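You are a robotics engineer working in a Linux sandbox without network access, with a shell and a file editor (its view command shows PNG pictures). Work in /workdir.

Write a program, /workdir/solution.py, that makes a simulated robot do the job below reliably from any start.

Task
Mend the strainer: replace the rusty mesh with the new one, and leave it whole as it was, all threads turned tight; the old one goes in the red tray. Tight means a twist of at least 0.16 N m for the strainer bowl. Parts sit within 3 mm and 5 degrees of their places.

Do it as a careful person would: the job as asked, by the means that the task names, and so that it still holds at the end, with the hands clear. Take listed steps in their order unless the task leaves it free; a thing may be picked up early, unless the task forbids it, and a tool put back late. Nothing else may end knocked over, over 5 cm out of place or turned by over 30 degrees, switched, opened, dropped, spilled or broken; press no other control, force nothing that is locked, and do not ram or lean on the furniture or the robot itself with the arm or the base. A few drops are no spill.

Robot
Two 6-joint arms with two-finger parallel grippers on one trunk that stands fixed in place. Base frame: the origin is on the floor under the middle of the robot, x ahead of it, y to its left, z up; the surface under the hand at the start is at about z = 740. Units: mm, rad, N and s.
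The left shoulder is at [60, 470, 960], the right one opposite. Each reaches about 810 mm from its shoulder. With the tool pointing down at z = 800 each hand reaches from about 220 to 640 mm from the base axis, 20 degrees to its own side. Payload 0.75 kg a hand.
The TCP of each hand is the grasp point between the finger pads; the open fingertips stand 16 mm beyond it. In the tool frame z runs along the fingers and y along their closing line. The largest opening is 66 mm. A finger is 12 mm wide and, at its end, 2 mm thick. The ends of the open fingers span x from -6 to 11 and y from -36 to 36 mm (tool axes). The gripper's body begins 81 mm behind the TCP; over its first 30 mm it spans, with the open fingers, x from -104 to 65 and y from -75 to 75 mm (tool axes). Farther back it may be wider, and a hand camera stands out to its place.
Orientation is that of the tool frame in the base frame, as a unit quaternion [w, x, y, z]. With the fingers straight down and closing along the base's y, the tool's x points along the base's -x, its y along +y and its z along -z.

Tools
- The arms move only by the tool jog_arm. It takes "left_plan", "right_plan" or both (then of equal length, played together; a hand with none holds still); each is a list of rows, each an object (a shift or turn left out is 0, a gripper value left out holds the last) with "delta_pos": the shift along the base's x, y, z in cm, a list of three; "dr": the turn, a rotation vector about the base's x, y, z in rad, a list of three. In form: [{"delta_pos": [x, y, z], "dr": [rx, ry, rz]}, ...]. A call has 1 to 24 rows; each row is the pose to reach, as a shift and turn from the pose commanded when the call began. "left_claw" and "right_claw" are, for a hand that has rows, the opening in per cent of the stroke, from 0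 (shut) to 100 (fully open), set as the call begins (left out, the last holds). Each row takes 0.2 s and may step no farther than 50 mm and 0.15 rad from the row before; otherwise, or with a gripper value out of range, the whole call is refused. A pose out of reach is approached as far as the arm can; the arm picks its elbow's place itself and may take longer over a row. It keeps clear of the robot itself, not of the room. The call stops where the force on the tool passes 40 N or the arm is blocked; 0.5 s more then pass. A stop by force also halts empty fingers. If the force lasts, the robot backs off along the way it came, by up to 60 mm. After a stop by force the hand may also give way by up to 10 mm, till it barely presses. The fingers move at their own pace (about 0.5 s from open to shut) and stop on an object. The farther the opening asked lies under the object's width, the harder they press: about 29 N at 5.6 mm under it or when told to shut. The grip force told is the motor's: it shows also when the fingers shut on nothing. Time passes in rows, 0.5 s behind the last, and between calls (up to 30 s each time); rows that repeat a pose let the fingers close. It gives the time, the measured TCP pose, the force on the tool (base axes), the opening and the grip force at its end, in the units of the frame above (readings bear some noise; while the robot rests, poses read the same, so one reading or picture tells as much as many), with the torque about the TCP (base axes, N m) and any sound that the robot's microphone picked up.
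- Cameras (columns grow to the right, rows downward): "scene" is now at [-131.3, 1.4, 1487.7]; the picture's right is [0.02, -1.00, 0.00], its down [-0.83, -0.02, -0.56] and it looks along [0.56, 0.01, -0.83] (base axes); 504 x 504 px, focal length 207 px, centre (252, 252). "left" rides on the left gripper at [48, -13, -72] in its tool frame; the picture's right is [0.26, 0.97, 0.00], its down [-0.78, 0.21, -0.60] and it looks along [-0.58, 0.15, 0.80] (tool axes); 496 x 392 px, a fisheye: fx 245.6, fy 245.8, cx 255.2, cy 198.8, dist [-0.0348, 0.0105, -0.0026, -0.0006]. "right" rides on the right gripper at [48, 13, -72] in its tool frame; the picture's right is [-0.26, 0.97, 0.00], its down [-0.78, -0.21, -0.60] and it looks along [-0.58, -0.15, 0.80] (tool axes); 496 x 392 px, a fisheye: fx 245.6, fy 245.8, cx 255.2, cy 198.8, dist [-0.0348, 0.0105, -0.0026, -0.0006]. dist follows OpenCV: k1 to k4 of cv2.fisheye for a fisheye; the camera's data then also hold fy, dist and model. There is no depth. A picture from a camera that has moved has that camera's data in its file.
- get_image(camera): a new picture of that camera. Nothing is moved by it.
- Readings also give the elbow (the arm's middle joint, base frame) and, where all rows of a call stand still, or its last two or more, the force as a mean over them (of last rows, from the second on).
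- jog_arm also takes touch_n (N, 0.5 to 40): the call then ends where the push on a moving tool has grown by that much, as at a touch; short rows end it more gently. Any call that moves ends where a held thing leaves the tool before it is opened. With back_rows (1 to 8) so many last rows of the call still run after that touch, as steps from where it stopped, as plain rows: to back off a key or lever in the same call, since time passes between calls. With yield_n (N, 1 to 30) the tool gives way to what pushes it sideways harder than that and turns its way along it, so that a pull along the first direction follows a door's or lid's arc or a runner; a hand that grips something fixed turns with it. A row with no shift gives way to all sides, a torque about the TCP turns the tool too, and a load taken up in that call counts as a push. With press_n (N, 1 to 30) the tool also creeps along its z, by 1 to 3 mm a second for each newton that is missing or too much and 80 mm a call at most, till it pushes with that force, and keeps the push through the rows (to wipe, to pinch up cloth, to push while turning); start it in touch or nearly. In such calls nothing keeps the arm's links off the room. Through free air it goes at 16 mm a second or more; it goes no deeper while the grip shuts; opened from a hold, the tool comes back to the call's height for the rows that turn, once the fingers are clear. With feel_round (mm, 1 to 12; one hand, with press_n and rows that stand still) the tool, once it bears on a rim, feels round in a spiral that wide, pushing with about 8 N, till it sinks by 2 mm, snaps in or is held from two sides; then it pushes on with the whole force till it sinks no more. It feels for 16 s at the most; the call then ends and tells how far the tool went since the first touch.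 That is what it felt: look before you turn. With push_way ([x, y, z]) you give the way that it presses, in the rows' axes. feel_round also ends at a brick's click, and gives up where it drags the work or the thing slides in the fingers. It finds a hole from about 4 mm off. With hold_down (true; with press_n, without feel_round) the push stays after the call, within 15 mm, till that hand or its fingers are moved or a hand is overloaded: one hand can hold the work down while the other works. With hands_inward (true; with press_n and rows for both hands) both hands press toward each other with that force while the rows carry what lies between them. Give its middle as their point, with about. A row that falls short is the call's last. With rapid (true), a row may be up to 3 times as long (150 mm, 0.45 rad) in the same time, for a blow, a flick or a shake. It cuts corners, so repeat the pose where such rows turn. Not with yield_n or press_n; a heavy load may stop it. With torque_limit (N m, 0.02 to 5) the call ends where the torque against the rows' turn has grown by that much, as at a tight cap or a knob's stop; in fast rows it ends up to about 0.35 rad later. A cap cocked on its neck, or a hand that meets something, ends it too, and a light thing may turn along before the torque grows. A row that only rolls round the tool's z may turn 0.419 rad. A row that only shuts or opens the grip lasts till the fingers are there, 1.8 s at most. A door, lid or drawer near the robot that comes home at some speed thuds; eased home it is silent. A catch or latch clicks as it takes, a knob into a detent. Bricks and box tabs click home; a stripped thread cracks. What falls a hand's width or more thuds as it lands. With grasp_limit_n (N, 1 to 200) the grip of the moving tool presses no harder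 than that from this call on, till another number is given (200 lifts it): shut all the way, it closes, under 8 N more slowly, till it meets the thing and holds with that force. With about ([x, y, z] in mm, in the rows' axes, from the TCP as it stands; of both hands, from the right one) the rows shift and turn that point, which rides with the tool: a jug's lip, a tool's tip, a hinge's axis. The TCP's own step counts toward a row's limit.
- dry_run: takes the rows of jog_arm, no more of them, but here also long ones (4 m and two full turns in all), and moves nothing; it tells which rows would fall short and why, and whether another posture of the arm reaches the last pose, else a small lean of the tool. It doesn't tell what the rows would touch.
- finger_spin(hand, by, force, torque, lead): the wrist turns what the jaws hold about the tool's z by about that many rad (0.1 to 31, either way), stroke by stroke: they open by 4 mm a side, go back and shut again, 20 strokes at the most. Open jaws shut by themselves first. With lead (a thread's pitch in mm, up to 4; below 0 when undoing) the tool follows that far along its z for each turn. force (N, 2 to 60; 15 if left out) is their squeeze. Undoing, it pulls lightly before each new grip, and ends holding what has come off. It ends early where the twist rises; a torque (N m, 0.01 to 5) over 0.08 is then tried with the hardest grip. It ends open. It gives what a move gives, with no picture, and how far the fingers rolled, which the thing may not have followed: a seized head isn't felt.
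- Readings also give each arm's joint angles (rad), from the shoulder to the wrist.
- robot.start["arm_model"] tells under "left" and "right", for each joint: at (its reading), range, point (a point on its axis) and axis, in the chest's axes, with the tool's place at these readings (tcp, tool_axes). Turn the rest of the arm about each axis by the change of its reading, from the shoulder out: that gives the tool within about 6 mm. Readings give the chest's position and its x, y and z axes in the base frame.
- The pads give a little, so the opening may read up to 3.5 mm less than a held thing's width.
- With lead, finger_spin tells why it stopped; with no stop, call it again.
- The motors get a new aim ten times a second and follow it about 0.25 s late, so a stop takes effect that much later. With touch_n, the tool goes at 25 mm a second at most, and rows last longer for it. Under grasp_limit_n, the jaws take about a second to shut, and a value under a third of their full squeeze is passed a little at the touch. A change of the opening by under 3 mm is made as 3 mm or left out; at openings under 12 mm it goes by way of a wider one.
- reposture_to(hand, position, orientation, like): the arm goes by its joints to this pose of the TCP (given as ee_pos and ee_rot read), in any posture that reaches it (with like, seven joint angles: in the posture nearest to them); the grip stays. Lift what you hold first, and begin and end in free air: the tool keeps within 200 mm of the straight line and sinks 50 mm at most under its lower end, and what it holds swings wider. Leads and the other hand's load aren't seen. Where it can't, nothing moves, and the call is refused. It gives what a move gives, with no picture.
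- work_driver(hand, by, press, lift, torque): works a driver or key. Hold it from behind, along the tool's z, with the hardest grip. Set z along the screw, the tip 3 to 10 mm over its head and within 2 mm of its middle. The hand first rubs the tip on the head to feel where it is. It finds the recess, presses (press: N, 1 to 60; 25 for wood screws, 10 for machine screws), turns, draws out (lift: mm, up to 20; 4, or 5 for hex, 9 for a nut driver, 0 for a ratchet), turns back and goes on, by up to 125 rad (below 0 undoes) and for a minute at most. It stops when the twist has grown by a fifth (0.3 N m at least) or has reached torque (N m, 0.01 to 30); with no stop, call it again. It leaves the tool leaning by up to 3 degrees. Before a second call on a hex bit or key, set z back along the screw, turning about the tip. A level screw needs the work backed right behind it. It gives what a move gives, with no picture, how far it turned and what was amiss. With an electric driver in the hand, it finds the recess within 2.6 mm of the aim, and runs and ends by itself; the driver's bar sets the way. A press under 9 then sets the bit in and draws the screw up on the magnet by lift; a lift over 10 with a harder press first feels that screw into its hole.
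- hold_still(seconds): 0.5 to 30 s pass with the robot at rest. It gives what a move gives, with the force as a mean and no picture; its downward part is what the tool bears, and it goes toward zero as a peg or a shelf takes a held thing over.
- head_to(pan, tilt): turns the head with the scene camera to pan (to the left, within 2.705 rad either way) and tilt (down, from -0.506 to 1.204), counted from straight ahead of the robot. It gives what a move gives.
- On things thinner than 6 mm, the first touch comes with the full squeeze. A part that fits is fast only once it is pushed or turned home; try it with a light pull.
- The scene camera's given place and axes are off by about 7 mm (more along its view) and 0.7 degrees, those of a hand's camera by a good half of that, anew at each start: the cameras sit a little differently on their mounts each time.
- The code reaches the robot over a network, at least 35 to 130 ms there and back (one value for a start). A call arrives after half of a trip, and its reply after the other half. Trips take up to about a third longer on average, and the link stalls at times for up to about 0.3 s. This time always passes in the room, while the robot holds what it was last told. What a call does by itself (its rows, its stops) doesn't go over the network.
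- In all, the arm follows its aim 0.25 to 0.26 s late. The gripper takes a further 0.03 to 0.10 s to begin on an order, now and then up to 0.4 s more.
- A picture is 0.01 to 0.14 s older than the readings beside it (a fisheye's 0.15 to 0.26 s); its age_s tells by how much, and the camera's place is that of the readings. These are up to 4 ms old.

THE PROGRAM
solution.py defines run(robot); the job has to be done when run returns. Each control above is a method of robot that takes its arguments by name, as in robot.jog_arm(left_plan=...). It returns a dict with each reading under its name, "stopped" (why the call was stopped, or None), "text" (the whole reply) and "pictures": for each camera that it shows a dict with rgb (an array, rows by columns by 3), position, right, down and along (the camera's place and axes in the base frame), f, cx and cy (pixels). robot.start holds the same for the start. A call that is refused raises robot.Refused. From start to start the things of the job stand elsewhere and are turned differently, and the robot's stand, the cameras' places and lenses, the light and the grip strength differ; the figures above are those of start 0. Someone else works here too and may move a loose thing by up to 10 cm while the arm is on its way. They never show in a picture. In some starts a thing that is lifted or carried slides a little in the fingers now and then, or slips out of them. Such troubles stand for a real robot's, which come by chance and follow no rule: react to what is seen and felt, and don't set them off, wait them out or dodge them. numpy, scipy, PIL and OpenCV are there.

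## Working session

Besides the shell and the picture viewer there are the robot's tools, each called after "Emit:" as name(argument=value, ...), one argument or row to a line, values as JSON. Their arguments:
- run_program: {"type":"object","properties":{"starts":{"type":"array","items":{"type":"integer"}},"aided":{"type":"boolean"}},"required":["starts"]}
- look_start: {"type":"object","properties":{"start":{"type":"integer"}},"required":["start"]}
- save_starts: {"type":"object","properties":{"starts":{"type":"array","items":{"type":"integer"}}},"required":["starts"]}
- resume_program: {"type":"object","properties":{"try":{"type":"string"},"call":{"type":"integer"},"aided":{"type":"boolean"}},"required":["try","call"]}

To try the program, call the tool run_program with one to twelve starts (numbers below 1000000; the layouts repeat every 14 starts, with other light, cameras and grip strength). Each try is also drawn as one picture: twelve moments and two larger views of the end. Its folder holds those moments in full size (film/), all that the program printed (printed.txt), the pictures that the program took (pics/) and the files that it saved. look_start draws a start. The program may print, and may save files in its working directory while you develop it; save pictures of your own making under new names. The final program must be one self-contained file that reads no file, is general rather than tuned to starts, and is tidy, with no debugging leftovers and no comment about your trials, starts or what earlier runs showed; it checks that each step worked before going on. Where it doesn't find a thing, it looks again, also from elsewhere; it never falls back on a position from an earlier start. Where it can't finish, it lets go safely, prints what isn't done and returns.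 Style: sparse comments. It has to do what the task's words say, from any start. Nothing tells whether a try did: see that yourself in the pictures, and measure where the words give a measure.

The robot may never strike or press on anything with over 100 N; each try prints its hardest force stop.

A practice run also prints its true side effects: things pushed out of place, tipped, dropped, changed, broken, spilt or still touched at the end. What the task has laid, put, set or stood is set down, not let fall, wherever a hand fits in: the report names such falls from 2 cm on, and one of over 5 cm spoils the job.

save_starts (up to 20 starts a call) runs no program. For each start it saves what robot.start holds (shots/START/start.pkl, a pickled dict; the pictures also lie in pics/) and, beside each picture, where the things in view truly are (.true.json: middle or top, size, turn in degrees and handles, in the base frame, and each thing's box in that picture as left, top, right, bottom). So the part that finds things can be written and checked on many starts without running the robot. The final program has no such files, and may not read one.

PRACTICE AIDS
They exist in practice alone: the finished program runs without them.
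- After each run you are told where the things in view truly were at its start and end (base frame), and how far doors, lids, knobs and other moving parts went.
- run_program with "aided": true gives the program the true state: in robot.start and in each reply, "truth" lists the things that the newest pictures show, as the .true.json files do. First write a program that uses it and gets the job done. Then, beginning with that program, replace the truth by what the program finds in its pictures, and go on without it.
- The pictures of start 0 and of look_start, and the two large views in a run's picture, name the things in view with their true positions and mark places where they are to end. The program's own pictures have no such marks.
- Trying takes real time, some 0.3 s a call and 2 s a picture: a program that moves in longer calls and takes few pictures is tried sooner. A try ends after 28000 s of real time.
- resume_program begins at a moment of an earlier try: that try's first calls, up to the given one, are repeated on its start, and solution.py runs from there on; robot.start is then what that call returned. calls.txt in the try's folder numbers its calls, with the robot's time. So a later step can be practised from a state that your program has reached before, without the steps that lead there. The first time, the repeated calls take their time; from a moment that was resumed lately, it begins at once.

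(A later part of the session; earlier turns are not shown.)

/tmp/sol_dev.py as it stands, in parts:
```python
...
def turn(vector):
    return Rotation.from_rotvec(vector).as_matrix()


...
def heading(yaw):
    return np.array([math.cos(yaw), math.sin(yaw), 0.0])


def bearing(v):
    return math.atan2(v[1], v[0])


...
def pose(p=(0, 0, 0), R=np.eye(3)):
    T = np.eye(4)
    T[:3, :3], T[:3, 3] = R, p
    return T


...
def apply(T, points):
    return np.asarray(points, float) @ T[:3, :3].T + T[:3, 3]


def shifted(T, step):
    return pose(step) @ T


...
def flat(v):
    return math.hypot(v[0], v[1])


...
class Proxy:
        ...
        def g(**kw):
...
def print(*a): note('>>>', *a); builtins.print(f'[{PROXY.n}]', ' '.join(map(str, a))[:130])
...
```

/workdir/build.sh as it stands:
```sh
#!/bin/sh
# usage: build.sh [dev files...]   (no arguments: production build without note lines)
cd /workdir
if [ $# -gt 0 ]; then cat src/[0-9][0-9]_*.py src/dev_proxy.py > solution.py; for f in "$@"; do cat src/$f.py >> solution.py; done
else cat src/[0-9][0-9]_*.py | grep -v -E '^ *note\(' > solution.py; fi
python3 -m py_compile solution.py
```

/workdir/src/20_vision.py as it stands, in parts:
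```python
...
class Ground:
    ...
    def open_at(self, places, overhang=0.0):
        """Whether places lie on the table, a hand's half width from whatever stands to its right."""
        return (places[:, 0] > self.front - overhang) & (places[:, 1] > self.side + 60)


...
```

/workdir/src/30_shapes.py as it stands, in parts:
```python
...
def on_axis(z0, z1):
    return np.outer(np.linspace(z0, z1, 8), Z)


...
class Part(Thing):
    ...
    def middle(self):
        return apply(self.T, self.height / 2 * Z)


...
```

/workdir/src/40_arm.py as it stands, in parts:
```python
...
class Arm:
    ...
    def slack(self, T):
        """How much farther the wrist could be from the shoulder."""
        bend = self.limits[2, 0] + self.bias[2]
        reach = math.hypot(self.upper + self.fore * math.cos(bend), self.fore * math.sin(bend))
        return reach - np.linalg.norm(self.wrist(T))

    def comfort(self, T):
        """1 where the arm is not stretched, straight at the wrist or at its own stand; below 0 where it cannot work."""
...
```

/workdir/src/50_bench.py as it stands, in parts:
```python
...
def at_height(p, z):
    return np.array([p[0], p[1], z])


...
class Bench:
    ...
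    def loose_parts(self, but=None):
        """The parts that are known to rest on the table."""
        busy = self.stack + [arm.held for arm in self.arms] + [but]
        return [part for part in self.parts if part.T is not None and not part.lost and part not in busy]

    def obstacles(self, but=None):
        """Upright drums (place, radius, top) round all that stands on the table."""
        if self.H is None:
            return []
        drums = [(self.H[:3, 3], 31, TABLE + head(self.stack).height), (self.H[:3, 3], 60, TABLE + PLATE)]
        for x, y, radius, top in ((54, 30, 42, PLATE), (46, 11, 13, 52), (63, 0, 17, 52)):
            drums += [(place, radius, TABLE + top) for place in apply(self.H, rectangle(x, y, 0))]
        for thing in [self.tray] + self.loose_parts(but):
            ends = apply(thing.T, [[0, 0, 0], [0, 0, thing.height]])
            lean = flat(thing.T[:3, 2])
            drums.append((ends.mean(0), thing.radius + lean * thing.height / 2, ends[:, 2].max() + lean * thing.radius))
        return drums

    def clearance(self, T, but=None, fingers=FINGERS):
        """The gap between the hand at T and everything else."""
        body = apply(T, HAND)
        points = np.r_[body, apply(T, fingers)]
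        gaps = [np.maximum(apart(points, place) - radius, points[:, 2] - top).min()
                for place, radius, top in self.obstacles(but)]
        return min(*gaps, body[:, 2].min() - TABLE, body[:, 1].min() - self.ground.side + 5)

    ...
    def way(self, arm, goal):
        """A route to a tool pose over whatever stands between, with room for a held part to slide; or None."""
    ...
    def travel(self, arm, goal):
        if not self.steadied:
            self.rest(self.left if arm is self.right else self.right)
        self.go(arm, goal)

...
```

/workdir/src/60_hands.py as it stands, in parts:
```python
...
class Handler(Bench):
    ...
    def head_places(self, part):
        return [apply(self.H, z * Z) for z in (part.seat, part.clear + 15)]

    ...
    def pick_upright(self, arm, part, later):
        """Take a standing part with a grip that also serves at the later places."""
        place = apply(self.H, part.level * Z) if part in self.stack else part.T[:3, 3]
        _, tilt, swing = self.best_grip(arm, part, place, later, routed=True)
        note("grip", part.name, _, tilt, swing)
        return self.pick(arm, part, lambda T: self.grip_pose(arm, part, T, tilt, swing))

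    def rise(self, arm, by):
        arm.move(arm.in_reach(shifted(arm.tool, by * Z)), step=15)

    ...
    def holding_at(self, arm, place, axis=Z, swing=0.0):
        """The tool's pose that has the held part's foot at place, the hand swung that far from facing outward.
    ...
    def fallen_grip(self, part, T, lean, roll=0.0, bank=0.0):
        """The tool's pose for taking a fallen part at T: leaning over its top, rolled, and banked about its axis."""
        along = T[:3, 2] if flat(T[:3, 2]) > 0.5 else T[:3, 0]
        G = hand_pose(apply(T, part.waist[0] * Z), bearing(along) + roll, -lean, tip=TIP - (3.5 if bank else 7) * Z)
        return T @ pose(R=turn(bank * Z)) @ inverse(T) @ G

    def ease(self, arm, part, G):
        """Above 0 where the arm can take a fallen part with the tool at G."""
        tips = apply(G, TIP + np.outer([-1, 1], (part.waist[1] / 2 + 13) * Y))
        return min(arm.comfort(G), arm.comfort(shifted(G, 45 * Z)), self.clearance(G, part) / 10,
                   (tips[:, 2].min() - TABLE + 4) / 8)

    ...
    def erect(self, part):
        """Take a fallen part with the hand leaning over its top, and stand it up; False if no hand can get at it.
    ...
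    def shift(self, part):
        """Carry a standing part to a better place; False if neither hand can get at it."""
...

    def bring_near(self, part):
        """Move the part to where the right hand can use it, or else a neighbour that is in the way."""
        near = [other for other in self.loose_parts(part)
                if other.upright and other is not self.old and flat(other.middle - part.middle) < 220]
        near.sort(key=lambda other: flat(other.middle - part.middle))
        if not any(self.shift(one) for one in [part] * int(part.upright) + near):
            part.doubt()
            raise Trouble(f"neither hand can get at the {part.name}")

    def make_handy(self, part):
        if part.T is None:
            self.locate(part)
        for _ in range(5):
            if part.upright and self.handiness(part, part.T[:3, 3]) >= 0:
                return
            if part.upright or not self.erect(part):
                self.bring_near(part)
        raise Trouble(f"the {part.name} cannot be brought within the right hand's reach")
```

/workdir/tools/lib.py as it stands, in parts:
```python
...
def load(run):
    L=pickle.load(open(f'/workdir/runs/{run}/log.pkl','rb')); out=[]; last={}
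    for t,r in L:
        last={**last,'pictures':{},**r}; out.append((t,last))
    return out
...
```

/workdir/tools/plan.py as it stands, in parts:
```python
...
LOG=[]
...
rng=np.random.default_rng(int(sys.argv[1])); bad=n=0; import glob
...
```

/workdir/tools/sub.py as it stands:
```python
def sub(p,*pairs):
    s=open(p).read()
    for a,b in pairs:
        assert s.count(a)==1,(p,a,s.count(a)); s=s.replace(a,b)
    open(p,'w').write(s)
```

View /workdir/runs/050_start353/film.png

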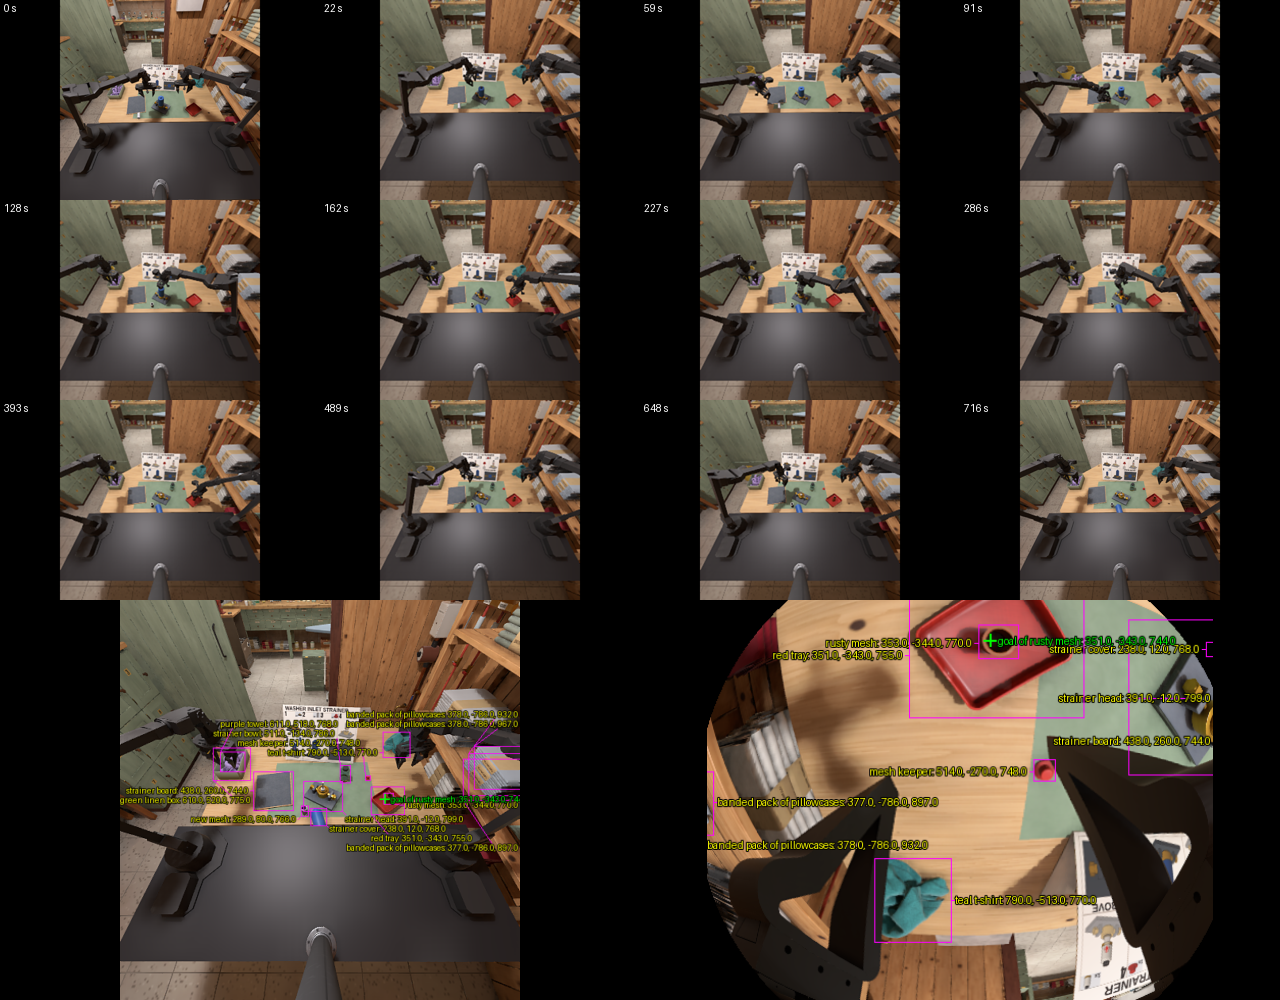

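```bash
cd /workdir; cat src/dev_proxy.py src/x5.py src/x7.py tools/off.py; grep -n -i "left the tool" runs/050_start353/calls.txt | cut -c1-200; ls runs/050_start353 runs/050_start353/pics | head -20
```

```text
# ======== dev only ========
import pickle, time, traceback
np.set_printoptions(precision=1, suppress=True, linewidth=200)
RESUME = None
Fit.axis = property(lambda s: s.T[:3, 2])
class Proxy:
    def __init__(s, robot):
        s._r = robot; s.start = robot.start; s.Refused = robot.Refused; s.truth = {}; s.base = 0; s.clock = 0
        s.log = [('start', s.pack(s.start))]; s._note(s.start)
    def pack(s, r):
        r = dict(r); r['pictures'] = {k: {**p, 'rgb': cv2.imencode('.png', np.asarray(p['rgb']))[1]} for k, p in (r.get('pictures') or {}).items()}
        return r
    def _note(s, r):
        for t in r.get('truth') or []: s.truth[t['name']] = t
        s.clock = r.get('clock', s.clock)
    def __getattr__(s, name):
        f = getattr(s._r, name)
        def g(**kw):
            snap = JOB and copy.deepcopy(snapshot(JOB, True))
            r = f(**kw); s._note(r); p = s.pack(r); p['_snap'] = snap; p['_call'] = (name, kw); s.log.append((name, p))
            if name == 'get_image' and JOB and kw['camera'] != 'scene':
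                a = getattr(JOB, kw['camera'])
                p['_arm'] = dict(tool=a.tool, mount=a.mount, width=a.width, grasp=a.grasp, held=a.held and a.held.name, H=JOB.H, stack=[x.name for x in JOB.stack], parts={x.name: x.T for x in JOB.parts}, side=kw['camera'])
            extra = {k: v for k, v in r.items() if v and k != 'pictures' and any(w in k for w in ('sound', 'stopped', 'heard'))} if name != 'get_image' else {}
            if extra: note('!!', {k: v for k, v in extra.items() if k in ('stopped', 'heard')})
            return r
        return g
    @property
    def n(s): return s.base + len(s.log) - 1
    def save(s): pickle.dump(s.log, open('log.pkl', 'wb'))
def fmt(x):
    if isinstance(x, (float, np.floating)): return '%.3g' % x if abs(x) < 100 else '%.1f' % x
    if isinstance(x, (tuple, list)): return '(' + ' '.join(map(fmt, x)) + ')'
    return str(x)
JOB = PROXY = None
import builtins
def note(*a):
    with open('notes.txt', 'a') as f: builtins.print(f'[{PROXY.n} {PROXY.clock:.0f}s]', *map(fmt, a), file=f)
def print(*a): note('>>>', *a); builtins.print(f'[{PROXY.n}]', ' '.join(map(str, a))[:130])
def tr(*names): note('TRUE', *[(n, t['centre'], t['yaw'], t['tilt']) for n, t in PROXY.truth.items() if any(k in n for k in names) and 'centre' in t])
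def snapshot(job, light=False):
    nm = lambda v: ('@', v.name) if isinstance(v, Thing) else [nm(x) for x in v] if isinstance(v, list) else v
    things = {t.name: {k: getattr(t, k) for k in ('T', 'lost', 'level', 'stuck', 'failures') if hasattr(t, k)} for t in job.parts + [job.tray]}
    arms = {a.side: {k: nm(v) for k, v in vars(a).items() if k != 'link'} for a in (job.left, job.right)}
    own = {k: nm(v) for k, v in vars(job).items() if not isinstance(v, (Thing, Arm, Link, Ground)) and k not in ('parts', 'arms')}
    if light: return dict(things=things, arms=arms, own=own)
    return dict(things=things, arms=arms, own=own, ground=job.ground and vars(job.ground), readings={k: v for k, v in job.link.readings.items() if k not in ('pictures', 'truth')}, start=FIRST)
def restore(job, S):
    by = {t.name: t for t in job.parts + [job.tray]}
    un = lambda v: by[v[1]] if isinstance(v, tuple) and len(v) == 2 and isinstance(v[0], str) and v[0] == '@' else [un(x) for x in v] if isinstance(v, list) else v
    for n, d in S['things'].items(): vars(by[n]).update(d)
    for n, d in S['arms'].items(): vars(getattr(job, n)).update({k: un(v) for k, v in d.items()})
    vars(job).update({k: un(v) for k, v in S['own'].items()}); job.link.readings.update(S['readings'])
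    if S['ground']: job.ground = Ground.__new__(Ground); vars(job.ground).update(S['ground'])
def mark(tag):
    pickle.dump(snapshot(JOB), open(f'ck_{PROXY.n}.pkl', 'wb')); note('=====', tag)
def run(robot):
    global JOB, PROXY, FIRST
    PROXY = Proxy(robot); S = None
    FIRST = {**robot.start, 'pictures': {k: {**p, 'rgb': None} for k, p in robot.start.get('pictures', {}).items()}}
    if RESUME:
        import glob
        d = f'/workdir/runs/{RESUME[0]}'; cks = sorted(int(f.split('_')[-1][:-4]) for f in glob.glob(d + '/ck_*.pkl')); ck = max(c for c in cks if c <= RESUME[1])
        S = pickle.load(open(f'{d}/ck_{ck}.pkl', 'rb')); PROXY.start = FIRST = S['start']; PROXY.base = RESUME[1]
        if ck != RESUME[1]:
            L = pickle.load(open(d + '/log.pkl', 'rb')); k = RESUME[1] - cks[0]
            for n, r in L[1:k + 1]: S['readings'].update({a: b for a, b in r.items() if a not in ('pictures', 'truth') and a[0] != '_'})
            S.update(L[k + 1][1].get('_snap') or {}); del L
    JOB = Job(PROXY)
    if S: restore(JOB, S)
    try: body(JOB)
    finally: PROXY.save()
def body(job):
    steps = job.steps()
    for k in range(getattr(job, 'done', 0), len(steps)):
        job.done = k; mark(steps[k][0])
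        if not job.attempt(*steps[k]): job.give_up(); print('NOT DONE', steps[k][0]); return
        tr('head')
    job.done = len(steps); mark('end')
RESUME = ('039_start302', 294)
plain_body = body
def body(job):
    job.link.readings.update({k: v for k, v in PROXY._r.start.items() if k != 'pictures'})
    a = job.right; a.aim = (a.q + a.hung(a.q)) / 2; job.left.aim = job.left.hung(job.left.q)
    note('cover was', job.cover.T[:3, 3], 'H', job.H[:3, 3], 'width', a.width)
    job.cover.T = pose(job.H[:3, 3] + [531 - 376, -181 + 51, 0])
    job.bowl.T = pose(apply(a.tool, TIP) - 50 * Z); job.bowl.lost = True
    job.link.call('hold_still', seconds=3); job.link.picture('scene'); tr('bowl')
    first = [True]
    def step():
        if first: first.pop(); raise Trouble('slip')
        job.fit(job.bowl)
    note('result', job.attempt('bowl', step)); job.link.picture('scene'); tr('bowl')
RESUME = ('046_start344', 310)
FIRST_TIME = [True]; plain_fit_bowl = Job.fit_bowl
def once(job):
    if FIRST_TIME: FIRST_TIME.pop(); raise Trouble('slip')
    plain_fit_bowl(job)
Job.fit_bowl = once
"""offline job from a checkpoint"""
import sys,time,pickle; sys.path.insert(0,'/workdir/tools')
from dl import *
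import solution as S
def job_at(run,ck):
    St=pickle.load(open(f'/workdir/runs/{run}/ck_{ck}.pkl','rb'))
    S.note=lambda *a: None
    j=S.Job(Fake(St['start'])); S.restore(j,St); return j
runs/050_start353:
calls.txt
film
film.png
pics
printed.txt
solution.py

runs/050_start353/pics:
000_left.json
000_left.png
000_right.json
000_right.png
000_scene.json
000_scene.png
005_scene.json
005_scene.png
009_left.json
009_left.png
011_left.json
```

```bash
cd /workdir && cat > tools/plan2.py <<'E'
"""offline: one part falls / is moved anywhere near; then the whole rebuild is planned (no vision, ideal moves)"""
import sys; sys.path.insert(0,'/workdir/tools')
src=open('/workdir/tools/plan.py').read().split("rng=np.random")[0]; exec(src)
import glob, multiprocessing as mp
RUNS=['035_start198','041_start339']+['046_start%d'%k for k in (340,341,342,343,345,346,348,349,350,351)]+['035_start204','035_start207']
def case(a):
    run,seed=a; rng=np.random.default_rng([seed,int(run[-3:])])
    cks=sorted(int(f.split('_')[-1][:-4]) for f in glob.glob(f'/workdir/runs/{run}/ck_*'))
    j=job_at(run,cks[8]); order=[j.new,j.keeper,j.bowl,j.cover]; part=order[rng.choice(4,p=[.15,.15,.35,.35])]; up=rng.random()<.2; p0=part.T[:3,3]
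    if not up: p0=p0+rng.random()*(j.H[:3,3]-p0)
    for _ in range(300):
        p=S.at_height(p0,740)+(rng.uniform(60,100) if up else rng.uniform(30,190))*S.heading(rng.uniform(-3.14,3.14))
        T=S.pose(R=S.turn(rng.uniform(-3,3)*S.Z))@part.rests[0 if up else -1]; part.T=S.shifted(T,S.at_height(p-S.apply(T,part.height/2*S.Z),0))
        pts=S.apply(part.T,S.on_axis(0,part.height)); g=np.clip(np.rint((p-j.ground.CORNER)[:2]/5).astype(int),0,[135,279])
        if pts[:,0].min()>max(175,j.ground.front-45) and j.ground.open_at(p[None])[0] and (j.ground.depth[g[0],g[1]]>50 or p[1]>100) and all(np.hypot(*(pts-c)[:,:2].T).min()>r+part.radius-4 for c,r,_ in j.obstacles(part)): break
    LOG.clear(); T0=part.T; r=''
    for q in order:
        LOG.append(q.name[:3])
        try:
            j.make_handy(q); j.pick_upright(j.right,q,j.head_places(q)); j.rise(j.right,30); j.travel(j.right,j.holding_at(j.right,S.apply(j.H,(q.clear+20)*S.Z))); j.right.held=None; j.stack.append(q)
        except S.Trouble as e: r=' XX '+str(e)[:50]; break
    return run,seed,part.name,np.round(p[:2]),np.round(T0[:3,2],1),list(LOG),r
if __name__=='__main__':
    if sys.argv[1][0]=='0' and '_' in sys.argv[1]:
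        real=job_at
        def job_at(*a):
            j=real(*a); S.note=lambda *a: print(*[np.round(x,2) if isinstance(x,(float,np.ndarray)) else x for x in a]); print([(p.name,np.round(p.middle[:2])) for p in j.loose_parts()],j.H[:2,3],j.ground.front); return j
        print(case((sys.argv[1],int(sys.argv[2])))); sys.exit()
    with mp.Pool(int(sys.argv[3]) if len(sys.argv)>3 else 2) as P:
        bad=n=moves=0
        for o in P.imap(case,[(r,s) for r in RUNS for s in range(int(sys.argv[1]),int(sys.argv[2]))]):
            n+=1; bad+=bool(o[-1]); moves+=len(o[5])-8
            if o[-1] or len(o[5])>11: print(*o[:5],','.join(o[5]),o[6],flush=True)
        print(bad,n,moves)
E
nproc; ./build.sh none; export OMP_NUM_THREADS=1 OPENBLAS_NUM_THREADS=1; time timeout 570 python3 tools/plan2.py 0 14 $(nproc)
```

```text
2
046_start342 12 bowl [274.  53.] [0. 1. 0.] new  XX neither hand can get at the new mesh
046_start343 1 cover [ 696. -284.] [ 0.5 -0.9  0. ] new,r16,kee  XX neither hand can get at the keeper
046_start343 6 bowl [299.   7.] [-0.  1.  0.] new  XX neither hand can get at the new mesh
046_start343 8 keeper [577.  35.] [ 0.8  0.3 -0.5] new,r16,kee  XX neither hand can get at the keeper
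046_start343 10 cover [ 575. -280.] [0.2 1.  0. ] new,r16,kee  XX neither hand can get at the keeper
046_start343 13 cover [ 635. -257.] [-0.8  0.5  0. ] new,r16,kee  XX neither hand can get at the keeper
046_start345 2 cover [ 577. -266.] [-0.2 -1.   0. ] new,r16,kee  XX neither hand can get at the keeper
046_start345 12 cover [662. -48.] [1.  0.3 0. ] new,r16,kee,r16,bow,r16,cov  XX neither hand can get at the cover
046_start346 4 cover [ 551. -171.] [-1.  -0.1  0. ] new,r12,kee,r16,bow  XX neither hand can get at the bowl
046_start346 5 cover [ 345. -126.] [-0.9  0.4  0. ] new  XX neither hand can get at the new mesh
046_start346 6 bowl [539.  30.] [-0.7 -0.7  0. ] new,r12,kee,r16,bow,l90  XX there is no room to put the bowl down
046_start348 1 cover [ 333. -238.] [1.  0.1 0. ] new,r28,kee,r16,bow  XX neither hand can get at the bowl
046_start349 3 bowl [607. -76.] [ 0.8 -0.6  0. ] new,r20,kee,r16,bow  XX neither hand can get at the bowl
046_start349 4 new mesh [646. -76.] [-0.4 -0.9  0. ] new,r8  XX neither hand can get at the new mesh
046_start349 13 keeper [571. -54.] [-0.8 -0.4 -0.5] new,r20,kee  XX neither hand can get at the keeper
046_start351 2 cover [352. -88.] [0.2 1.  0. ] new,r16  XX neither hand can get at the new mesh
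real	9m30.012s
user	0m0.421s
sys	0m0.161s
```

```bash
cd /workdir && python3 - <<'E'
import sys; sys.path.insert(0,'tools')
from sub import sub
sub('src/50_bench.py',("""            ends = apply(thing.T, [[0, 0, 0], [0, 0, thing.height]])
            lean = flat(thing.T[:3, 2])
            drums.append((ends.mean(0), thing.radius + lean * thing.height / 2, ends[:, 2].max() + lean * thing.radius))
""","""            lean = flat(thing.T[:3, 2])
            top = apply(thing.T, on_axis(0, thing.height))[:, 2].max() + lean * thing.radius
            drums += [(apply(thing.T, share * thing.height * Z), thing.radius * (1 + 0.2 * lean), top)
                      for share in ((0.15, 0.5, 0.85) if lean > 0.3 else (0.5,))]
"""))
sub('src/60_hands.py',("""    def bring_near(self, part):
        \"\"\"Move the part to where the right hand can use it, or else a neighbour that is in the way.\"\"\"
        near = [other for other in self.loose_parts(part)
                if other.upright and other is not self.old and flat(other.middle - part.middle) < 220]
        near.sort(key=lambda other: flat(other.middle - part.middle))
        if not any(self.shift(one) for one in [part] * int(part.upright) + near):
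""","""    def bring_near(self, part):
        \"\"\"Stand the part where the right hand can use it, or else move a neighbour that is in the way.\"\"\"
        near = [other for other in self.loose_parts(part)
                if other is not self.old and flat(other.middle - part.middle) < 220]
        near.sort(key=lambda other: flat(other.middle - part.middle))
        if not any(self.shift(one) if one.upright else self.erect(one) for one in [part, *near]):
"""),("""            if part.upright or not self.erect(part):
                self.bring_near(part)
""","""            self.bring_near(part)
"""))
E
./build.sh none; export OMP_NUM_THREADS=1 OPENBLAS_NUM_THREADS=1; (python3 tools/plan2.py 0 14 2 > /tmp/p2.txt 2>&1 &) ; sleep 570; cat /tmp/p2.txt
```

```text
046_start343 8 keeper [577.  35.] [ 0.8  0.3 -0.5] new,r16,kee  XX neither hand can get at the keeper
046_start345 12 cover [662. -48.] [1.  0.3 0. ] new,r16,kee,r16,bow,r16,cov  XX neither hand can get at the cover
046_start346 6 bowl [539.  30.] [-0.7 -0.7  0. ] new,r12,kee,r16,bow,l90  XX there is no room to put the bowl down
046_start349 3 bowl [607. -76.] [ 0.8 -0.6  0. ] new,r20,kee,r16,bow  XX neither hand can get at the bowl
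046_start349 4 new mesh [646. -76.] [-0.4 -0.9  0. ] new,r8  XX neither hand can get at the new mesh
046_start349 13 keeper [571. -54.] [-0.8 -0.4 -0.5] new,r20,kee  XX neither hand can get at the keeper
6 196 235
```

```bash
cd /workdir && cat > /tmp/t5.py <<'E'
import sys; sys.path.insert(0,'/workdir/tools')
import plan2 as P; S=P.S; import numpy as np, math
run,seed=sys.argv[1],int(sys.argv[2])
J=[]
real=P.job_at
def job_at(*a):
    j=real(*a); J.append(j); S.note=lambda *a: print('   ',*[np.round(x,2) if isinstance(x,(float,np.ndarray)) else x for x in a]); return j
P.job_at=job_at
o=P.case((run,seed)); print(o); j=J[0]
print([(p.name,np.round(p.middle[:2]),np.round(p.T[:3,2],1)) for p in j.loose_parts()],j.H[:2,3],round(S.bearing(j.H[:3,0]),2),j.ground.front)
part=[p for p in j.parts if p.name==o[2]][0]
if part in j.loose_parts():
  res=[]
  for arm in j.arms:
    for lean in (.62,.45,.3,.15,0,-.15,-.3,-.45,-.6,-.75):
      for roll in (0,math.pi):
        for bank in (0,.28,-.28,.55,-.55,.75,-.75):
            G=j.fallen_grip(part,part.T,lean,roll,bank)
            tips = S.apply(G, S.TIP + np.outer([-1, 1], (part.waist[1] / 2 + 13) * S.Y))
            res.append((round(j.ease(arm,part,G),2),arm.side,lean,round(roll),bank,'comf',round(arm.comfort(G),2),round(arm.comfort(S.shifted(G,45*S.Z)),2),'slack',round(arm.slack(G)),'clear',round(j.clearance(G,part)),'tip',round(tips[:,2].min()-740),G,arm))
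  res.sort(key=lambda r:-r[0])
  for r in res[:5]: print(*r[:-2],bool(j.way(r[-1],r[-2])))
E
export OMP_NUM_THREADS=1; for c in "046_start343 8" "046_start345 12" "046_start346 6" "046_start349 3" "046_start349 4" "046_start349 13"; do python3 /tmp/t5.py $c; echo; done
```

```text
    grip new mesh 1.0 0.28 0
('046_start343', 8, 'keeper', array([577.,  35.]), array([ 0.8,  0.3, -0.5]), ['new', 'r16', 'kee'], ' XX neither hand can get at the keeper')
[('rusty mesh', array([ 376., -367.]), array([0., 0., 1.])), ('bowl', array([ 331., -157.]), array([0., 0., 1.])), ('cover', array([ 531., -239.]), array([-0.,  0.,  1.]))] [482.6 -71. ] 0.55 220.0

    grip new mesh 1.0 0.28 0
    grip keeper 1.0 0.28 0
    grip bowl 1.0 0.28 0
('046_start345', 12, 'cover', array([662., -48.]), array([1. , 0.3, 0. ]), ['new', 'r16', 'kee', 'r16', 'bow', 'r16', 'cov'], ' XX neither hand can get at the cover')
[('rusty mesh', array([ 462., -404.]), array([0., 0., 1.]))] [449.8 -58.1] 1.07 285.0

    grip new mesh 1.0 0.21 0
    grip keeper 1.0 0.28 0
    erect bowl left 1.35 [0, 3.141592653589793, 0.55]
('046_start346', 6, 'bowl', array([539.,  30.]), array([-0.7, -0.7,  0. ]), ['new', 'r12', 'kee', 'r16', 'bow', 'l90'], ' XX there is no room to put the bowl down')
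[('rusty mesh', array([ 428., -355.]), array([0., 0., 1.])), ('cover', array([ 491., -138.]), array([-0.,  0.,  1.]))] [367.3   0.1] 1.2 230.0

    grip new mesh 1.0 0.35 0
    grip keeper 1.0 0.28 0
('046_start349', 3, 'bowl', array([607., -76.]), array([ 0.8, -0.6,  0. ]), ['new', 'r20', 'kee', 'r16', 'bow'], ' XX neither hand can get at the bowl')
[('rusty mesh', array([ 478., -418.]), array([0., 0., 1.])), ('cover', array([ 372., -219.]), array([-0., -0.,  1.]))] [ 494.  -132.4] 2.23 240.0

    shift bowl 1.0 right
    grip bowl 1.0 0.14 0
    park [ 350. -360.  740.] 0 0.75 False
('046_start349', 4, 'new mesh', array([646., -76.]), array([-0.4, -0.9,  0. ]), ['new', 'r8'], ' XX neither hand can get at the new mesh')
[('rusty mesh', array([ 478., -418.]), array([0., 0., 1.])), ('keeper', array([353., -40.]), array([-0., -0.,  1.])), ('bowl', array([ 350., -360.]), array([0., 0., 1.])), ('cover', array([ 372., -219.]), array([-0., -0.,  1.]))] [ 494.  -132.4] 2.23 240.0

    grip new mesh 1.0 0.35 0
('046_start349', 13, 'keeper', array([571., -54.]), array([-0.8, -0.4, -0.5]), ['new', 'r20', 'kee'], ' XX neither hand can get at the keeper')
[('rusty mesh', array([ 478., -418.]), array([0., 0., 1.])), ('bowl', array([ 571., -279.]), array([0., 0., 1.])), ('cover', array([ 372., -219.]), array([-0., -0.,  1.]))] [ 494.  -132.4] 2.23 240.0
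```

```bash
cd /workdir && sed -i 's/^if part in j.loose_parts():/part.lost=False\nif part in j.loose_parts():/' /tmp/t5.py; export OMP_NUM_THREADS=1; for c in "046_start343 8" "046_start345 12" "046_start349 3" "046_start349 4" "046_start349 13"; do python3 /tmp/t5.py $c | tail -7; echo; done
```

```text
('046_start343', 8, 'keeper', array([577.,  35.]), array([ 0.8,  0.3, -0.5]), ['new', 'r16', 'kee'], ' XX neither hand can get at the keeper')
[('rusty mesh', array([ 376., -367.]), array([0., 0., 1.])), ('bowl', array([ 331., -157.]), array([0., 0., 1.])), ('cover', array([ 531., -239.]), array([-0.,  0.,  1.]))] [482.6 -71. ] 0.55 220.0
0.11 left -0.45 0 -0.55 comf 1.0 1.0 slack 34 clear 9 tip -3 True
0.1 left -0.3 0 -0.55 comf 1.0 1.0 slack 32 clear 20 tip -3 True
0.09 left 0.15 3 -0.55 comf 0.95 0.96 slack 27 clear 3 tip -3 True
0.09 left 0 0 -0.55 comf 0.36 0.36 slack 15 clear 37 tip -3 True
0.09 left 0 3 -0.55 comf 0.47 0.47 slack 17 clear 17 tip -3 True

('046_start345', 12, 'cover', array([662., -48.]), array([1. , 0.3, 0. ]), ['new', 'r16', 'kee', 'r16', 'bow', 'r16', 'cov'], ' XX neither hand can get at the cover')
[('rusty mesh', array([ 462., -404.]), array([0., 0., 1.]))] [449.8 -58.1] 1.07 285.0
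-1.05 right -0.75 0 0.75 comf -1.05 -0.82 slack -13 clear -3 tip 11 False
-1.22 right -0.75 0 0.55 comf -1.22 -1.06 slack -16 clear 12 tip 15 False
-1.68 right -0.75 0 0.28 comf -1.68 -1.58 slack -26 clear 28 tip 20 False
-1.7 right 0.62 3 0.75 comf -1.7 -1.51 slack -26 clear -12 tip 11 False
-1.88 right 0.62 3 0.55 comf -1.88 -1.77 slack -30 clear 2 tip 14 False

('046_start349', 3, 'bowl', array([607., -76.]), array([ 0.8, -0.6,  0. ]), ['new', 'r20', 'kee', 'r16', 'bow'], ' XX neither hand can get at the bowl')
[('rusty mesh', array([ 478., -418.]), array([0., 0., 1.])), ('cover', array([ 372., -219.]), array([-0., -0.,  1.]))] [ 494.  -132.4] 2.23 240.0
-0.22 right 0.3 0 0.55 comf 0.25 0.26 slack 13 clear -2 tip 3 True
-0.45 right 0.45 0 0.75 comf 0.54 0.68 slack 19 clear -4 tip -3 True
-0.46 right 0.3 0 0.75 comf 1.0 1.0 slack 40 clear -5 tip -3 True
-0.65 right -0.6 3 0.75 comf -0.43 -0.26 slack -1 clear -6 tip -3 False
-0.7 right 0.45 0 0.55 comf -0.7 -0.65 slack -6 clear 8 tip 3 False

('046_start349', 4, 'new mesh', array([646., -76.]), array([-0.4, -0.9,  0. ]), ['new', 'r8'], ' XX neither hand can get at the new mesh')
[('rusty mesh', array([ 478., -418.]), array([0., 0., 1.])), ('keeper', array([353., -40.]), array([-0., -0.,  1.])), ('bowl', array([ 350., -360.]), array([0., 0., 1.])), ('cover', array([ 372., -219.]), array([-0., -0.,  1.]))] [ 494.  -132.4] 2.23 240.0
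0.04 right -0.6 3 0 comf 0.04 0.09 slack 9 clear 2 tip 9 False
-0.47 right 0.62 0 0 comf 0.34 0.41 slack 15 clear -5 tip 9 True
-0.5 right -0.75 3 -0.28 comf -0.5 -0.37 slack -2 clear 9 tip 5 False
-0.7 right -0.6 3 0.28 comf 1.0 1.0 slack 40 clear -7 tip 5 True
-0.75 right -0.75 3 0 comf 0.91 1.0 slack 26 clear -8 tip 10 True

('046_start349', 13, 'keeper', array([571., -54.]), array([-0.8, -0.4, -0.5]), ['new', 'r20', 'kee'], ' XX neither hand can get at the keeper')
[('rusty mesh', array([ 478., -418.]), array([0., 0., 1.])), ('bowl', array([ 571., -279.]), array([0., 0., 1.])), ('cover', array([ 372., -219.]), array([-0., -0.,  1.]))] [ 494.  -132.4] 2.23 240.0
-0.3 left -0.45 3 0.75 comf 0.56 0.78 slack 31 clear 2 tip -6 True
-0.33 left 0.3 0 0.75 comf 0.76 0.93 slack 23 clear -2 tip -7 True
-0.33 left -0.3 3 0.75 comf 0.65 0.8 slack 21 clear 13 tip -7 True
-0.35 left 0.15 0 0.75 comf 0.06 0.18 slack 9 clear 14 tip -7 False
-0.35 left -0.15 3 0.75 comf -0.1 0.01 slack 6 clear 24 tip -7 False
```

```bash
cd /workdir && cat tools/drift.py tools/n.sh; python3 - <<'E'
import sys,glob,pickle; sys.path.insert(0,'/workdir/tools')
import numpy as np, math
for run in sorted(glob.glob('/workdir/runs/04[16]_*')+glob.glob('/workdir/runs/035_*')):
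    cks=sorted(int(f.split('_')[-1][:-4]) for f in glob.glob(run+'/ck_*'))
    H=[pickle.load(open(f'{run}/ck_{c}.pkl','rb'))['own']['H'] for c in cks[4:]]
    print(run[-12:],np.round(H[0][:2,3]),' '.join('%5.1f'%np.hypot(*(b-a)[:2,3]) for a,b in zip(H,H[1:])),'| total %.1f'%np.hypot(*(H[-1]-H[0])[:2,3]))
print('cols: cover-off bowl-off keeper-off discard mesh-on keeper-on bowl-on cover-on finish')
E
```

```text
import sys,re,glob
import numpy as np
for d in sorted(sum([glob.glob('/workdir/runs/'+a+'*') for a in sys.argv[1:]],[])):
    try: L=open(d+'/notes.txt').read().splitlines()
    except: continue
    out=[];cur=None;last=None;first=None
    for l in L:
        if '=====' in l:
            if cur and first is not None and last is not None and ('bowl' in cur or np.hypot(*(last-first)[:2])>3): out.append('%s %s'%(cur[:14],np.round((last-first)[:2],0)))
            cur=l.split('=====')[1].strip().replace('taking off the ','-').replace('screwing on the ','+').replace('pressing on the ','+'); first=last
        m=re.search(r'\] head \[([^\]]*)\]',l)
        if m:
            last=np.array(m.group(1).split(),float)
            if first is None: first=last
    if cur and first is not None and last is not None and ('bowl' in cur or np.hypot(*(last-first)[:2])>3): out.append('%s %s'%(cur[:14],np.round((last-first)[:2],0)))
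    print(d.split('/')[-1],'; '.join(out))
#!/bin/sh
# n.sh run from to [exclude regex]
echo "== $1"; awk -F'[][ ]' -v a=$2 -v b=$3 '$2>=a && $2<=b' /workdir/runs/$1/notes.txt | grep -v -E "\] (${4:-TRUE})" | cut -c1-125
035_start196 [439. -75.]   0.8   1.1   0.1   0.2   0.2   0.4   2.7   2.4   0.9 | total 2.5
035_start197 [ 509. -137.]   0.9   3.3   0.8   0.9   0.6   0.4   2.1   2.1   1.5 | total 3.7
035_start198 [395. -99.]   1.4   4.1   0.6   0.6   1.4   0.5   4.1   4.0   0.8 | total 3.9
035_start199 [406.  -8.]   1.0   4.3   1.4   1.8   1.2   0.5   4.8   3.7   0.7 | total 8.4
035_start201 [ 375. -140.]   0.3   1.4   0.1   0.8   1.0   0.7   4.5   4.0   1.2 | total 1.7
035_start202 [439. -94.]   1.2   0.7   8.0   3.5   1.1   0.3   2.1   2.8   1.5 | total 5.5
035_start203 [498. -59.]   0.9   4.6   1.0   0.2   0.5   0.3   5.3   1.2   0.7 | total 7.0
035_start204 [383. -62.]   1.1   6.5   0.0   0.6   0.6   0.5   6.5   3.7   0.6 | total 9.0
035_start205 [443. -42.]   0.6   2.4   3.0   2.5   0.7   0.6   3.6   2.3   1.1 | total 1.4
035_start207 [395. -61.]   2.8   0.7   0.2   0.8   1.6   0.1   5.0   2.3   1.4 | total 4.1
035_start208 [305. -23.]   1.5   4.7   1.3   0.3   0.9   0.5 | total 2.4
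035_start209 [ 516. -118.]   1.1   1.1   0.1   0.3   0.2   0.5   2.8   2.4   0.7 | total 2.8
041_start311 [396. -11.]   1.5   1.4   0.7   1.1   1.2   0.4   4.5   2.3   1.2 | total 3.1
041_start312 [ 374. -102.]   0.1   1.8   0.5   0.8   0.8 | total 1.3
041_start313 [ 368. -144.]   1.0   0.3   0.4   1.0   1.2   0.4   2.0   1.8   1.5 | total 0.9
041_start314 [427. -89.]   1.8   2.6   1.6   1.6   1.6   0.7   3.9   3.8   1.2 | total 0.4
041_start315 [507. -65.]   1.4   5.9   0.5   1.0   1.0   0.6   2.1   2.4   1.1 | total 6.2
041_start316 [387. -49.]   0.8   0.4   0.4   0.5   0.5   0.3   2.7   2.7   1.2 | total 0.8
041_start317 [433. -31.]   1.2   9.8   1.1   1.9   0.9   0.6   7.0   4.7   1.1 | total 10.9
041_start318 [375. -28.]   1.4   5.3   0.7   1.8   1.3   0.8   3.7   2.8   1.3 | total 4.6
041_start319 [397. -53.]   1.7   1.7   0.9   1.8   1.2   0.9   2.5   2.8   1.1 | total 0.5
041_start320 [303. -14.]   0.8   1.7   4.6   4.5   2.5   0.8   2.1   1.9   1.4 | total 1.0
041_start325 [402.  -1.]   0.9   2.6   1.1   1.9   1.3   0.3 | total 1.7
041_start339 [393.  -5.]   1.0   0.6   0.6   1.5   1.6   0.6   4.8   2.7   1.2 | total 2.9
046_start340 [ 384. -106.]   1.6  10.6   2.5   1.5   0.3   0.5   4.8   5.0   0.5 | total 8.2
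046_start341 [ 370. -158.]   0.9   0.4   0.3   1.5   1.6   0.5   3.2   3.4   0.9 | total 0.2
046_start342 [437. -93.]   2.0   1.6   0.8   1.7   1.2   0.4   4.1   2.8   0.9 | total 2.6
046_start343 [484. -67.]   3.0   6.3   0.2   1.0   0.7   0.1   1.2   2.0   1.8 | total 3.5
046_start344 [381. -38.]   1.5   0.6   4.4   0.7   0.7   0.7 | total 3.2
046_start345 [453. -54.]   1.3   5.1   1.7   0.9   0.6   0.6   3.2   2.9   2.0 | total 3.0
046_start346 [376.   6.]   2.7   7.0   1.3   0.9   0.4   0.4   2.6   2.1   2.1 | total 7.5
046_start347 [399. -56.]   2.2   0.8   0.8   1.1   0.4   0.4   2.5   3.0   2.5 | total 0.8
046_start348 [318. -28.]   1.3   7.1   0.8   0.6   1.7   0.5   2.0   1.3   1.4 | total 4.9
046_start349 [ 510. -130.]   0.7  15.4   0.5   0.3   1.0   0.8   2.0   1.0   0.8 | total 16.1
046_start350 [431. -94.]   1.0   1.2   7.2   7.8   0.4   0.1   2.5   3.1   0.9 | total 1.7
046_start351 [ 507. -154.]   1.2   0.8   0.6   0.2   0.7   0.7   1.5   1.9   1.7 | total 1.0
cols: cover-off bowl-off keeper-off discard mesh-on keeper-on bowl-on cover-on finish
```

```bash
cd /workdir && for r in 046_start349 046_start340 041_start317; do a=$(grep '===== taking off the bowl' runs/$r/notes.txt | sed 's/\[\([0-9]*\) .*/\1/'); tools/n.sh $r $a $((a+62)) 'held|rel' | cut -c1-90; done; cat tools/dl.py
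```

```text
== 046_start349
[55 103s] cover [ 372.1 -218.5  741.2] [-0.  -0.  57.3] 0.792 0.773
[55 103s] TRUE
[55 103s] ===== taking off the bowl
[58 106s] head [ 509.3 -130.9  739.3] [-0.1  0.5 57.3] 0.738 0.716
[58 106s] align [-4.6  0.2 -7.5] 0.632
[60 108s] head [ 509.4 -130.4  739.9] [ 0.   0.2 57.3] 0.715 0.701
[60 108s] align [ 2.1 -0.1  4.2] 0.378
[64 114s] head [ 507.4 -130.9  740. ] [ 0.2 -0.2 57.3] 0.685 0.609
[64 114s] align [-1.3  0.9  4.1] 0.379
[66 116s] head [ 507.3 -131.2  739.3] [ 0.3 -0.4 57.3] 0.702 0.649
[66 116s] align [-1.7 -0.6 -0.4] 1.18
[68 118s] head [ 507.1 -130.9  739.4] [ 0.3 -0.4 57.3] 0.707 0.652
[68 118s] align [ 0.2  0.  -1.6] 0.351
[70 120s] gripped 48.8
[72 127s] stroke 5.59 -0.04
[75 132s] head [ 506.4 -131.3  740.4] [ 0.4 -0.  57.3] 0.677 0.639
[75 132s] align [0.3 1.  6.6] 0.461
[77 134s] gripped 49
[78 138s] stroke 5.56 -0.1
[81 143s] head [ 500.1 -132.5  738.2] [ 0.4  0.7 57.3] 0.682 0.665
[81 143s] align [-5.3  1.7 11. ] 1.03
[83 145s] head [ 499.5 -131.4  740. ] [ 0.5 -0.3 57.3] 0.686 0.662
[83 145s] align [ 0.  -0.9  5.9] 0.455
[85 148s] gripped 49
[86 152s] stroke 5.57 -0.02
[89 157s] head [ 497.  -132.9  738.4] [ 0.5  0.7 57.3] 0.68 0.637
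[89 157s] align [-2.9  0.   6.9] 0.687
[91 159s] head [ 496.9 -131.6  739.5] [ 0.4 -0.3 57.3] 0.691 0.644
[91 159s] align [-1.1 -1.8  1.4] 0.045
[93 160s] head [ 496.9 -131.5  739.7] [ 0.4 -0.3 57.3] 0.712 0.648
[93 160s] align [0.9 0.1 0.7] 0.0459
[95 163s] gripped 48.6
[96 167s] stroke 5.57 -0.02
[100 173s] grip bowl 1 0.28 0
[103 177s] head [ 494.6 -132.4  738.6] [ 0.3  0.4 57.3] 0.665 0.624
[103 177s] align [ -0.1   1.8 -15.6] 0.825
[105 178s] head [ 494.2 -132.1  739.1] [ 0.2  0.4 57.3] 0.658 0.623
[105 178s] align [-0.7 -0.6 -4.7] 0.508
[107 181s] head [ 494.1 -131.8  740.3] [ 0.4  0.1 57.3] 0.638 0.6
[107 181s] align [1.  0.1 0.9] 0.669
[109 183s] gripped 48.3
[110 183s] head [ 494.4 -132.3  740.5] [-0.1  0.7 57.3] 0.676 0.671
[111 187s] pull 8 5.43
[112 187s] head [ 494.4 -132.   740.2] [ 0.   0.2 57.3] 0.786 0.779
[113 190s] lifted 2.84
[113 190s] park [ 570. -280.  740.] 0 0.75 False
[116 197s] down 18 0.0805
[117 199s] down 9 1.2
== 046_start340
[101 188s] cover [ 550.1 -278.9  739.3] [-0.1  0.2 57.3] 0.734 0.705
[101 188s] TRUE
[101 188s] ===== taking off the bowl
[104 192s] head [ 385.  -106.8  737.9] [-0.4  0.4 57.3] 0.735 0.66
[104 192s] align [  2.4  -1.7 -10.7] 0.516
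[108 199s] head [ 381.5 -109.3  739.9] [ 0.2  0.4 57.3] 0.667 0.603
[108 199s] align [-2.6  0.6  4.8] 0.598
[110 200s] head [ 381.3 -108.5  740.1] [ 0.3  0.1 57.3] 0.678 0.65
[110 200s] align [-1.6  1.2  4.2] 0.663
[112 202s] head [ 381.1 -109.7  739.9] [ 0.3  0.5 57.3] 0.678 0.638
[112 202s] align [-0.4  0.5 -0.7] 0.192
[114 205s] gripped 48.9
[116 212s] stroke 5.61 -0.05
[119 216s] head [ 378.4 -108.   739.5] [ 0.4  0.4 57.3] 0.692 0.63
[119 216s] align [-2.1  1.7 -1.4] 0.095
[121 218s] head [ 379.1 -109.   739.6] [ 0.3  0.7 57.3] 0.676 0.628
[121 218s] align [1.2 0.6 1.6] 0.183
[123 221s] gripped 48.9
[124 225s] stroke 5.58 -0.07
[127 230s] head [ 373.3 -105.8  740. ] [ 0.3  0.2 57.3] 0.68 0.647
[127 230s] align [-4.5  2.7  0.5] 0.0775
[129 232s] head [ 373.3 -105.9  741.2] [ 0.3  0.3 57.3] 0.69 0.656
[129 232s] align [-0.6 -0.3  0. ] 0.0807
[131 235s] gripped 48.4
[132 239s] stroke 5.59 -0.09
[135 244s] head [ 373.3 -106.6  740.2] [ 0.2  0.4 57.3] 0.686 0.645
[135 244s] align [-0.6 -0.4 -2.1] 0.176
[137 247s] gripped 48.1
[138 252s] stroke 5.58 -0.02
[142 258s] grip bowl 1 0.28 0
[145 262s] head [ 374.9 -104.3  739.4] [ 0.2  0.2 57.3] 0.739 0.718
[145 262s] align [  1.5   3.  -10.7] 0.244
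[147 265s] head [ 375.3 -105.2  740.4] [-0.4  0.2 57.3] 0.649 0.612
[147 265s] align [-0.5 -0.8 -1.4] 0.466
[149 268s] gripped 48.6
[150 268s] head [ 375.5 -104.8  739.6] [-0.1  0.2 57.3] 0.638 0.58
[151 270s] pull 8 5.88
[152 270s] head [ 374.2 -105.1  740.9] [ 0.6  0.2 57.3] 0.708 0.65
[153 274s] lifted 3.06
[153 274s] park [290.  40. 740.] 0 0.75 False
[156 282s] down 18 1.64
[157 284s] down 9 1.26
[158 286s] down 0 2.36
[159 288s] down -3 2.88
[160 289s] down -6 5.59
== 041_start317
[90 171s] cover [ 550.9 -179.3  740. ] [-0.3  0.4 57.3] 0.711 0.652
[90 171s] TRUE
[90 171s] ===== taking off the bowl
[93 175s] head [433.1 -31.1 739. ] [-0.3  0.5 57.3] 0.708 0.696
[93 175s] align [  0.8  -1.3 -11.6] 0.337
[97 182s] head [429.3 -33.1 738.6] [-0.1 -0.2 57.3] 0.617 0.601
[97 182s] align [-2.5  0.5 11.9] 0.501
[99 183s] head [429.  -33.2 741.7] [ 0.1  0.2 57.3] 0.655 0.62
[99 183s] align [0.6 2.7 9.3] 0.356
[101 186s] head [428.9 -33.  741.6] [ 0.2 -0.  57.3] 0.669 0.631
[101 186s] align [-1.1  0.   0.6] 0.367
[103 188s] gripped 48.3
[105 195s] stroke 5.61 -0.05
[108 200s] head [427.5 -35.9 739.9] [ 0.2  0.3 57.3] 0.636 0.613
[108 200s] align [-1.7 -1.5  1.6] 0.426
[110 202s] head [427.4 -36.1 741. ] [ 0.3  0.7 57.3] 0.621 0.599
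[110 202s] align [1.7 1.3 3.4] 0.107
[112 204s] head [427.1 -36.3 741.2] [ 0.4  0.7 57.3] 0.647 0.636
[112 204s] align [-0.1 -0.4 -1.7] 0.371
[114 207s] gripped 48.8
[115 212s] stroke 5.58 -0.09
[118 216s] head [426.3 -36.5 741.5] [ 0.5  0.9 57.3] 0.609 0.594
[118 216s] align [-2.1 -1.   2.7] 0.241
[120 218s] head [426.8 -36.3 740.7] [ 0.3  0.7 57.3] 0.646 0.636
[120 218s] align [-1.4 -1.3 -0.7] 0.425
[122 220s] head [426.8 -35.8 741.5] [ 0.3  0.7 57.3] 0.616 0.587
[122 220s] align [-0.   0.5  0.9] 0.162
[124 222s] gripped 49
[125 227s] stroke 5.58 -0.06
[128 232s] head [424.5 -35.5 739.4] [-0.1 -0.1 57.3] 0.631 0.61
[128 232s] align [-3.8 -0.1  3.2] 0.448
[130 234s] head [424.  -35.3 741.5] [ 0.1  0.  57.3] 0.629 0.596
[130 234s] align [0.3 0.7 2.3] 0.00714
[132 236s] gripped 48.6
[133 241s] stroke 5.58 -0.02
[137 248s] grip bowl 1 0.28 0
[140 251s] head [423.9 -34.2 741.1] [ 0.4  0.  57.3] 0.629 0.608
[140 251s] align [  0.6   0.3 -15.5] 0.7
[142 253s] head [424.2 -34.5 740.1] [ 0.2 -0.  57.3] 0.645 0.612
[142 253s] align [ 0.2  0.8 -6.9] 0.317
[144 256s] head [421.9 -35.6 741. ] [ 0.5  0.1 57.3] 0.536 0.53
[144 256s] align [-2.1 -1.2 -1.7] 0.224
[146 259s] head [422.6 -36.  741. ] [ 0.3  0.2 57.3] 0.538 0.51
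[146 259s] align [ 1.4 -1.2  2.8] 0.421
[148 261s] head [422.8 -35.4 740. ] [ 0.3 -0.  57.3] 0.538 0.467
[148 261s] align [1.  1.3 2. ] 0.596
[150 263s] head [422.4 -35.5 740.7] [ 0.2 -0.1 57.3] 0.546 0.531
[150 263s] align [-1.4  0.   0.7] 0.125
[152 266s] head [422.5 -35.5 740.3] [ 0.5  0.2 57.3] 0.533 0.48
[152 266s] align [ 0.7 -0.2 -0.6] 0.581
import pickle, sys, cv2, numpy as np
sys.path.insert(0,'/workdir'); 
np.set_printoptions(precision=2, suppress=True, linewidth=200)
def load(run):
    L=pickle.load(open(f'/workdir/runs/{run}/log.pkl','rb'))
    for n,r in L:
        for k,p in (r.get('pictures') or {}).items():
            if p['rgb'].ndim<3: p['rgb']=cv2.imdecode(p['rgb'],cv2.IMREAD_COLOR)
    return L
class Fake:
    def __init__(s,start): s.start=start
```

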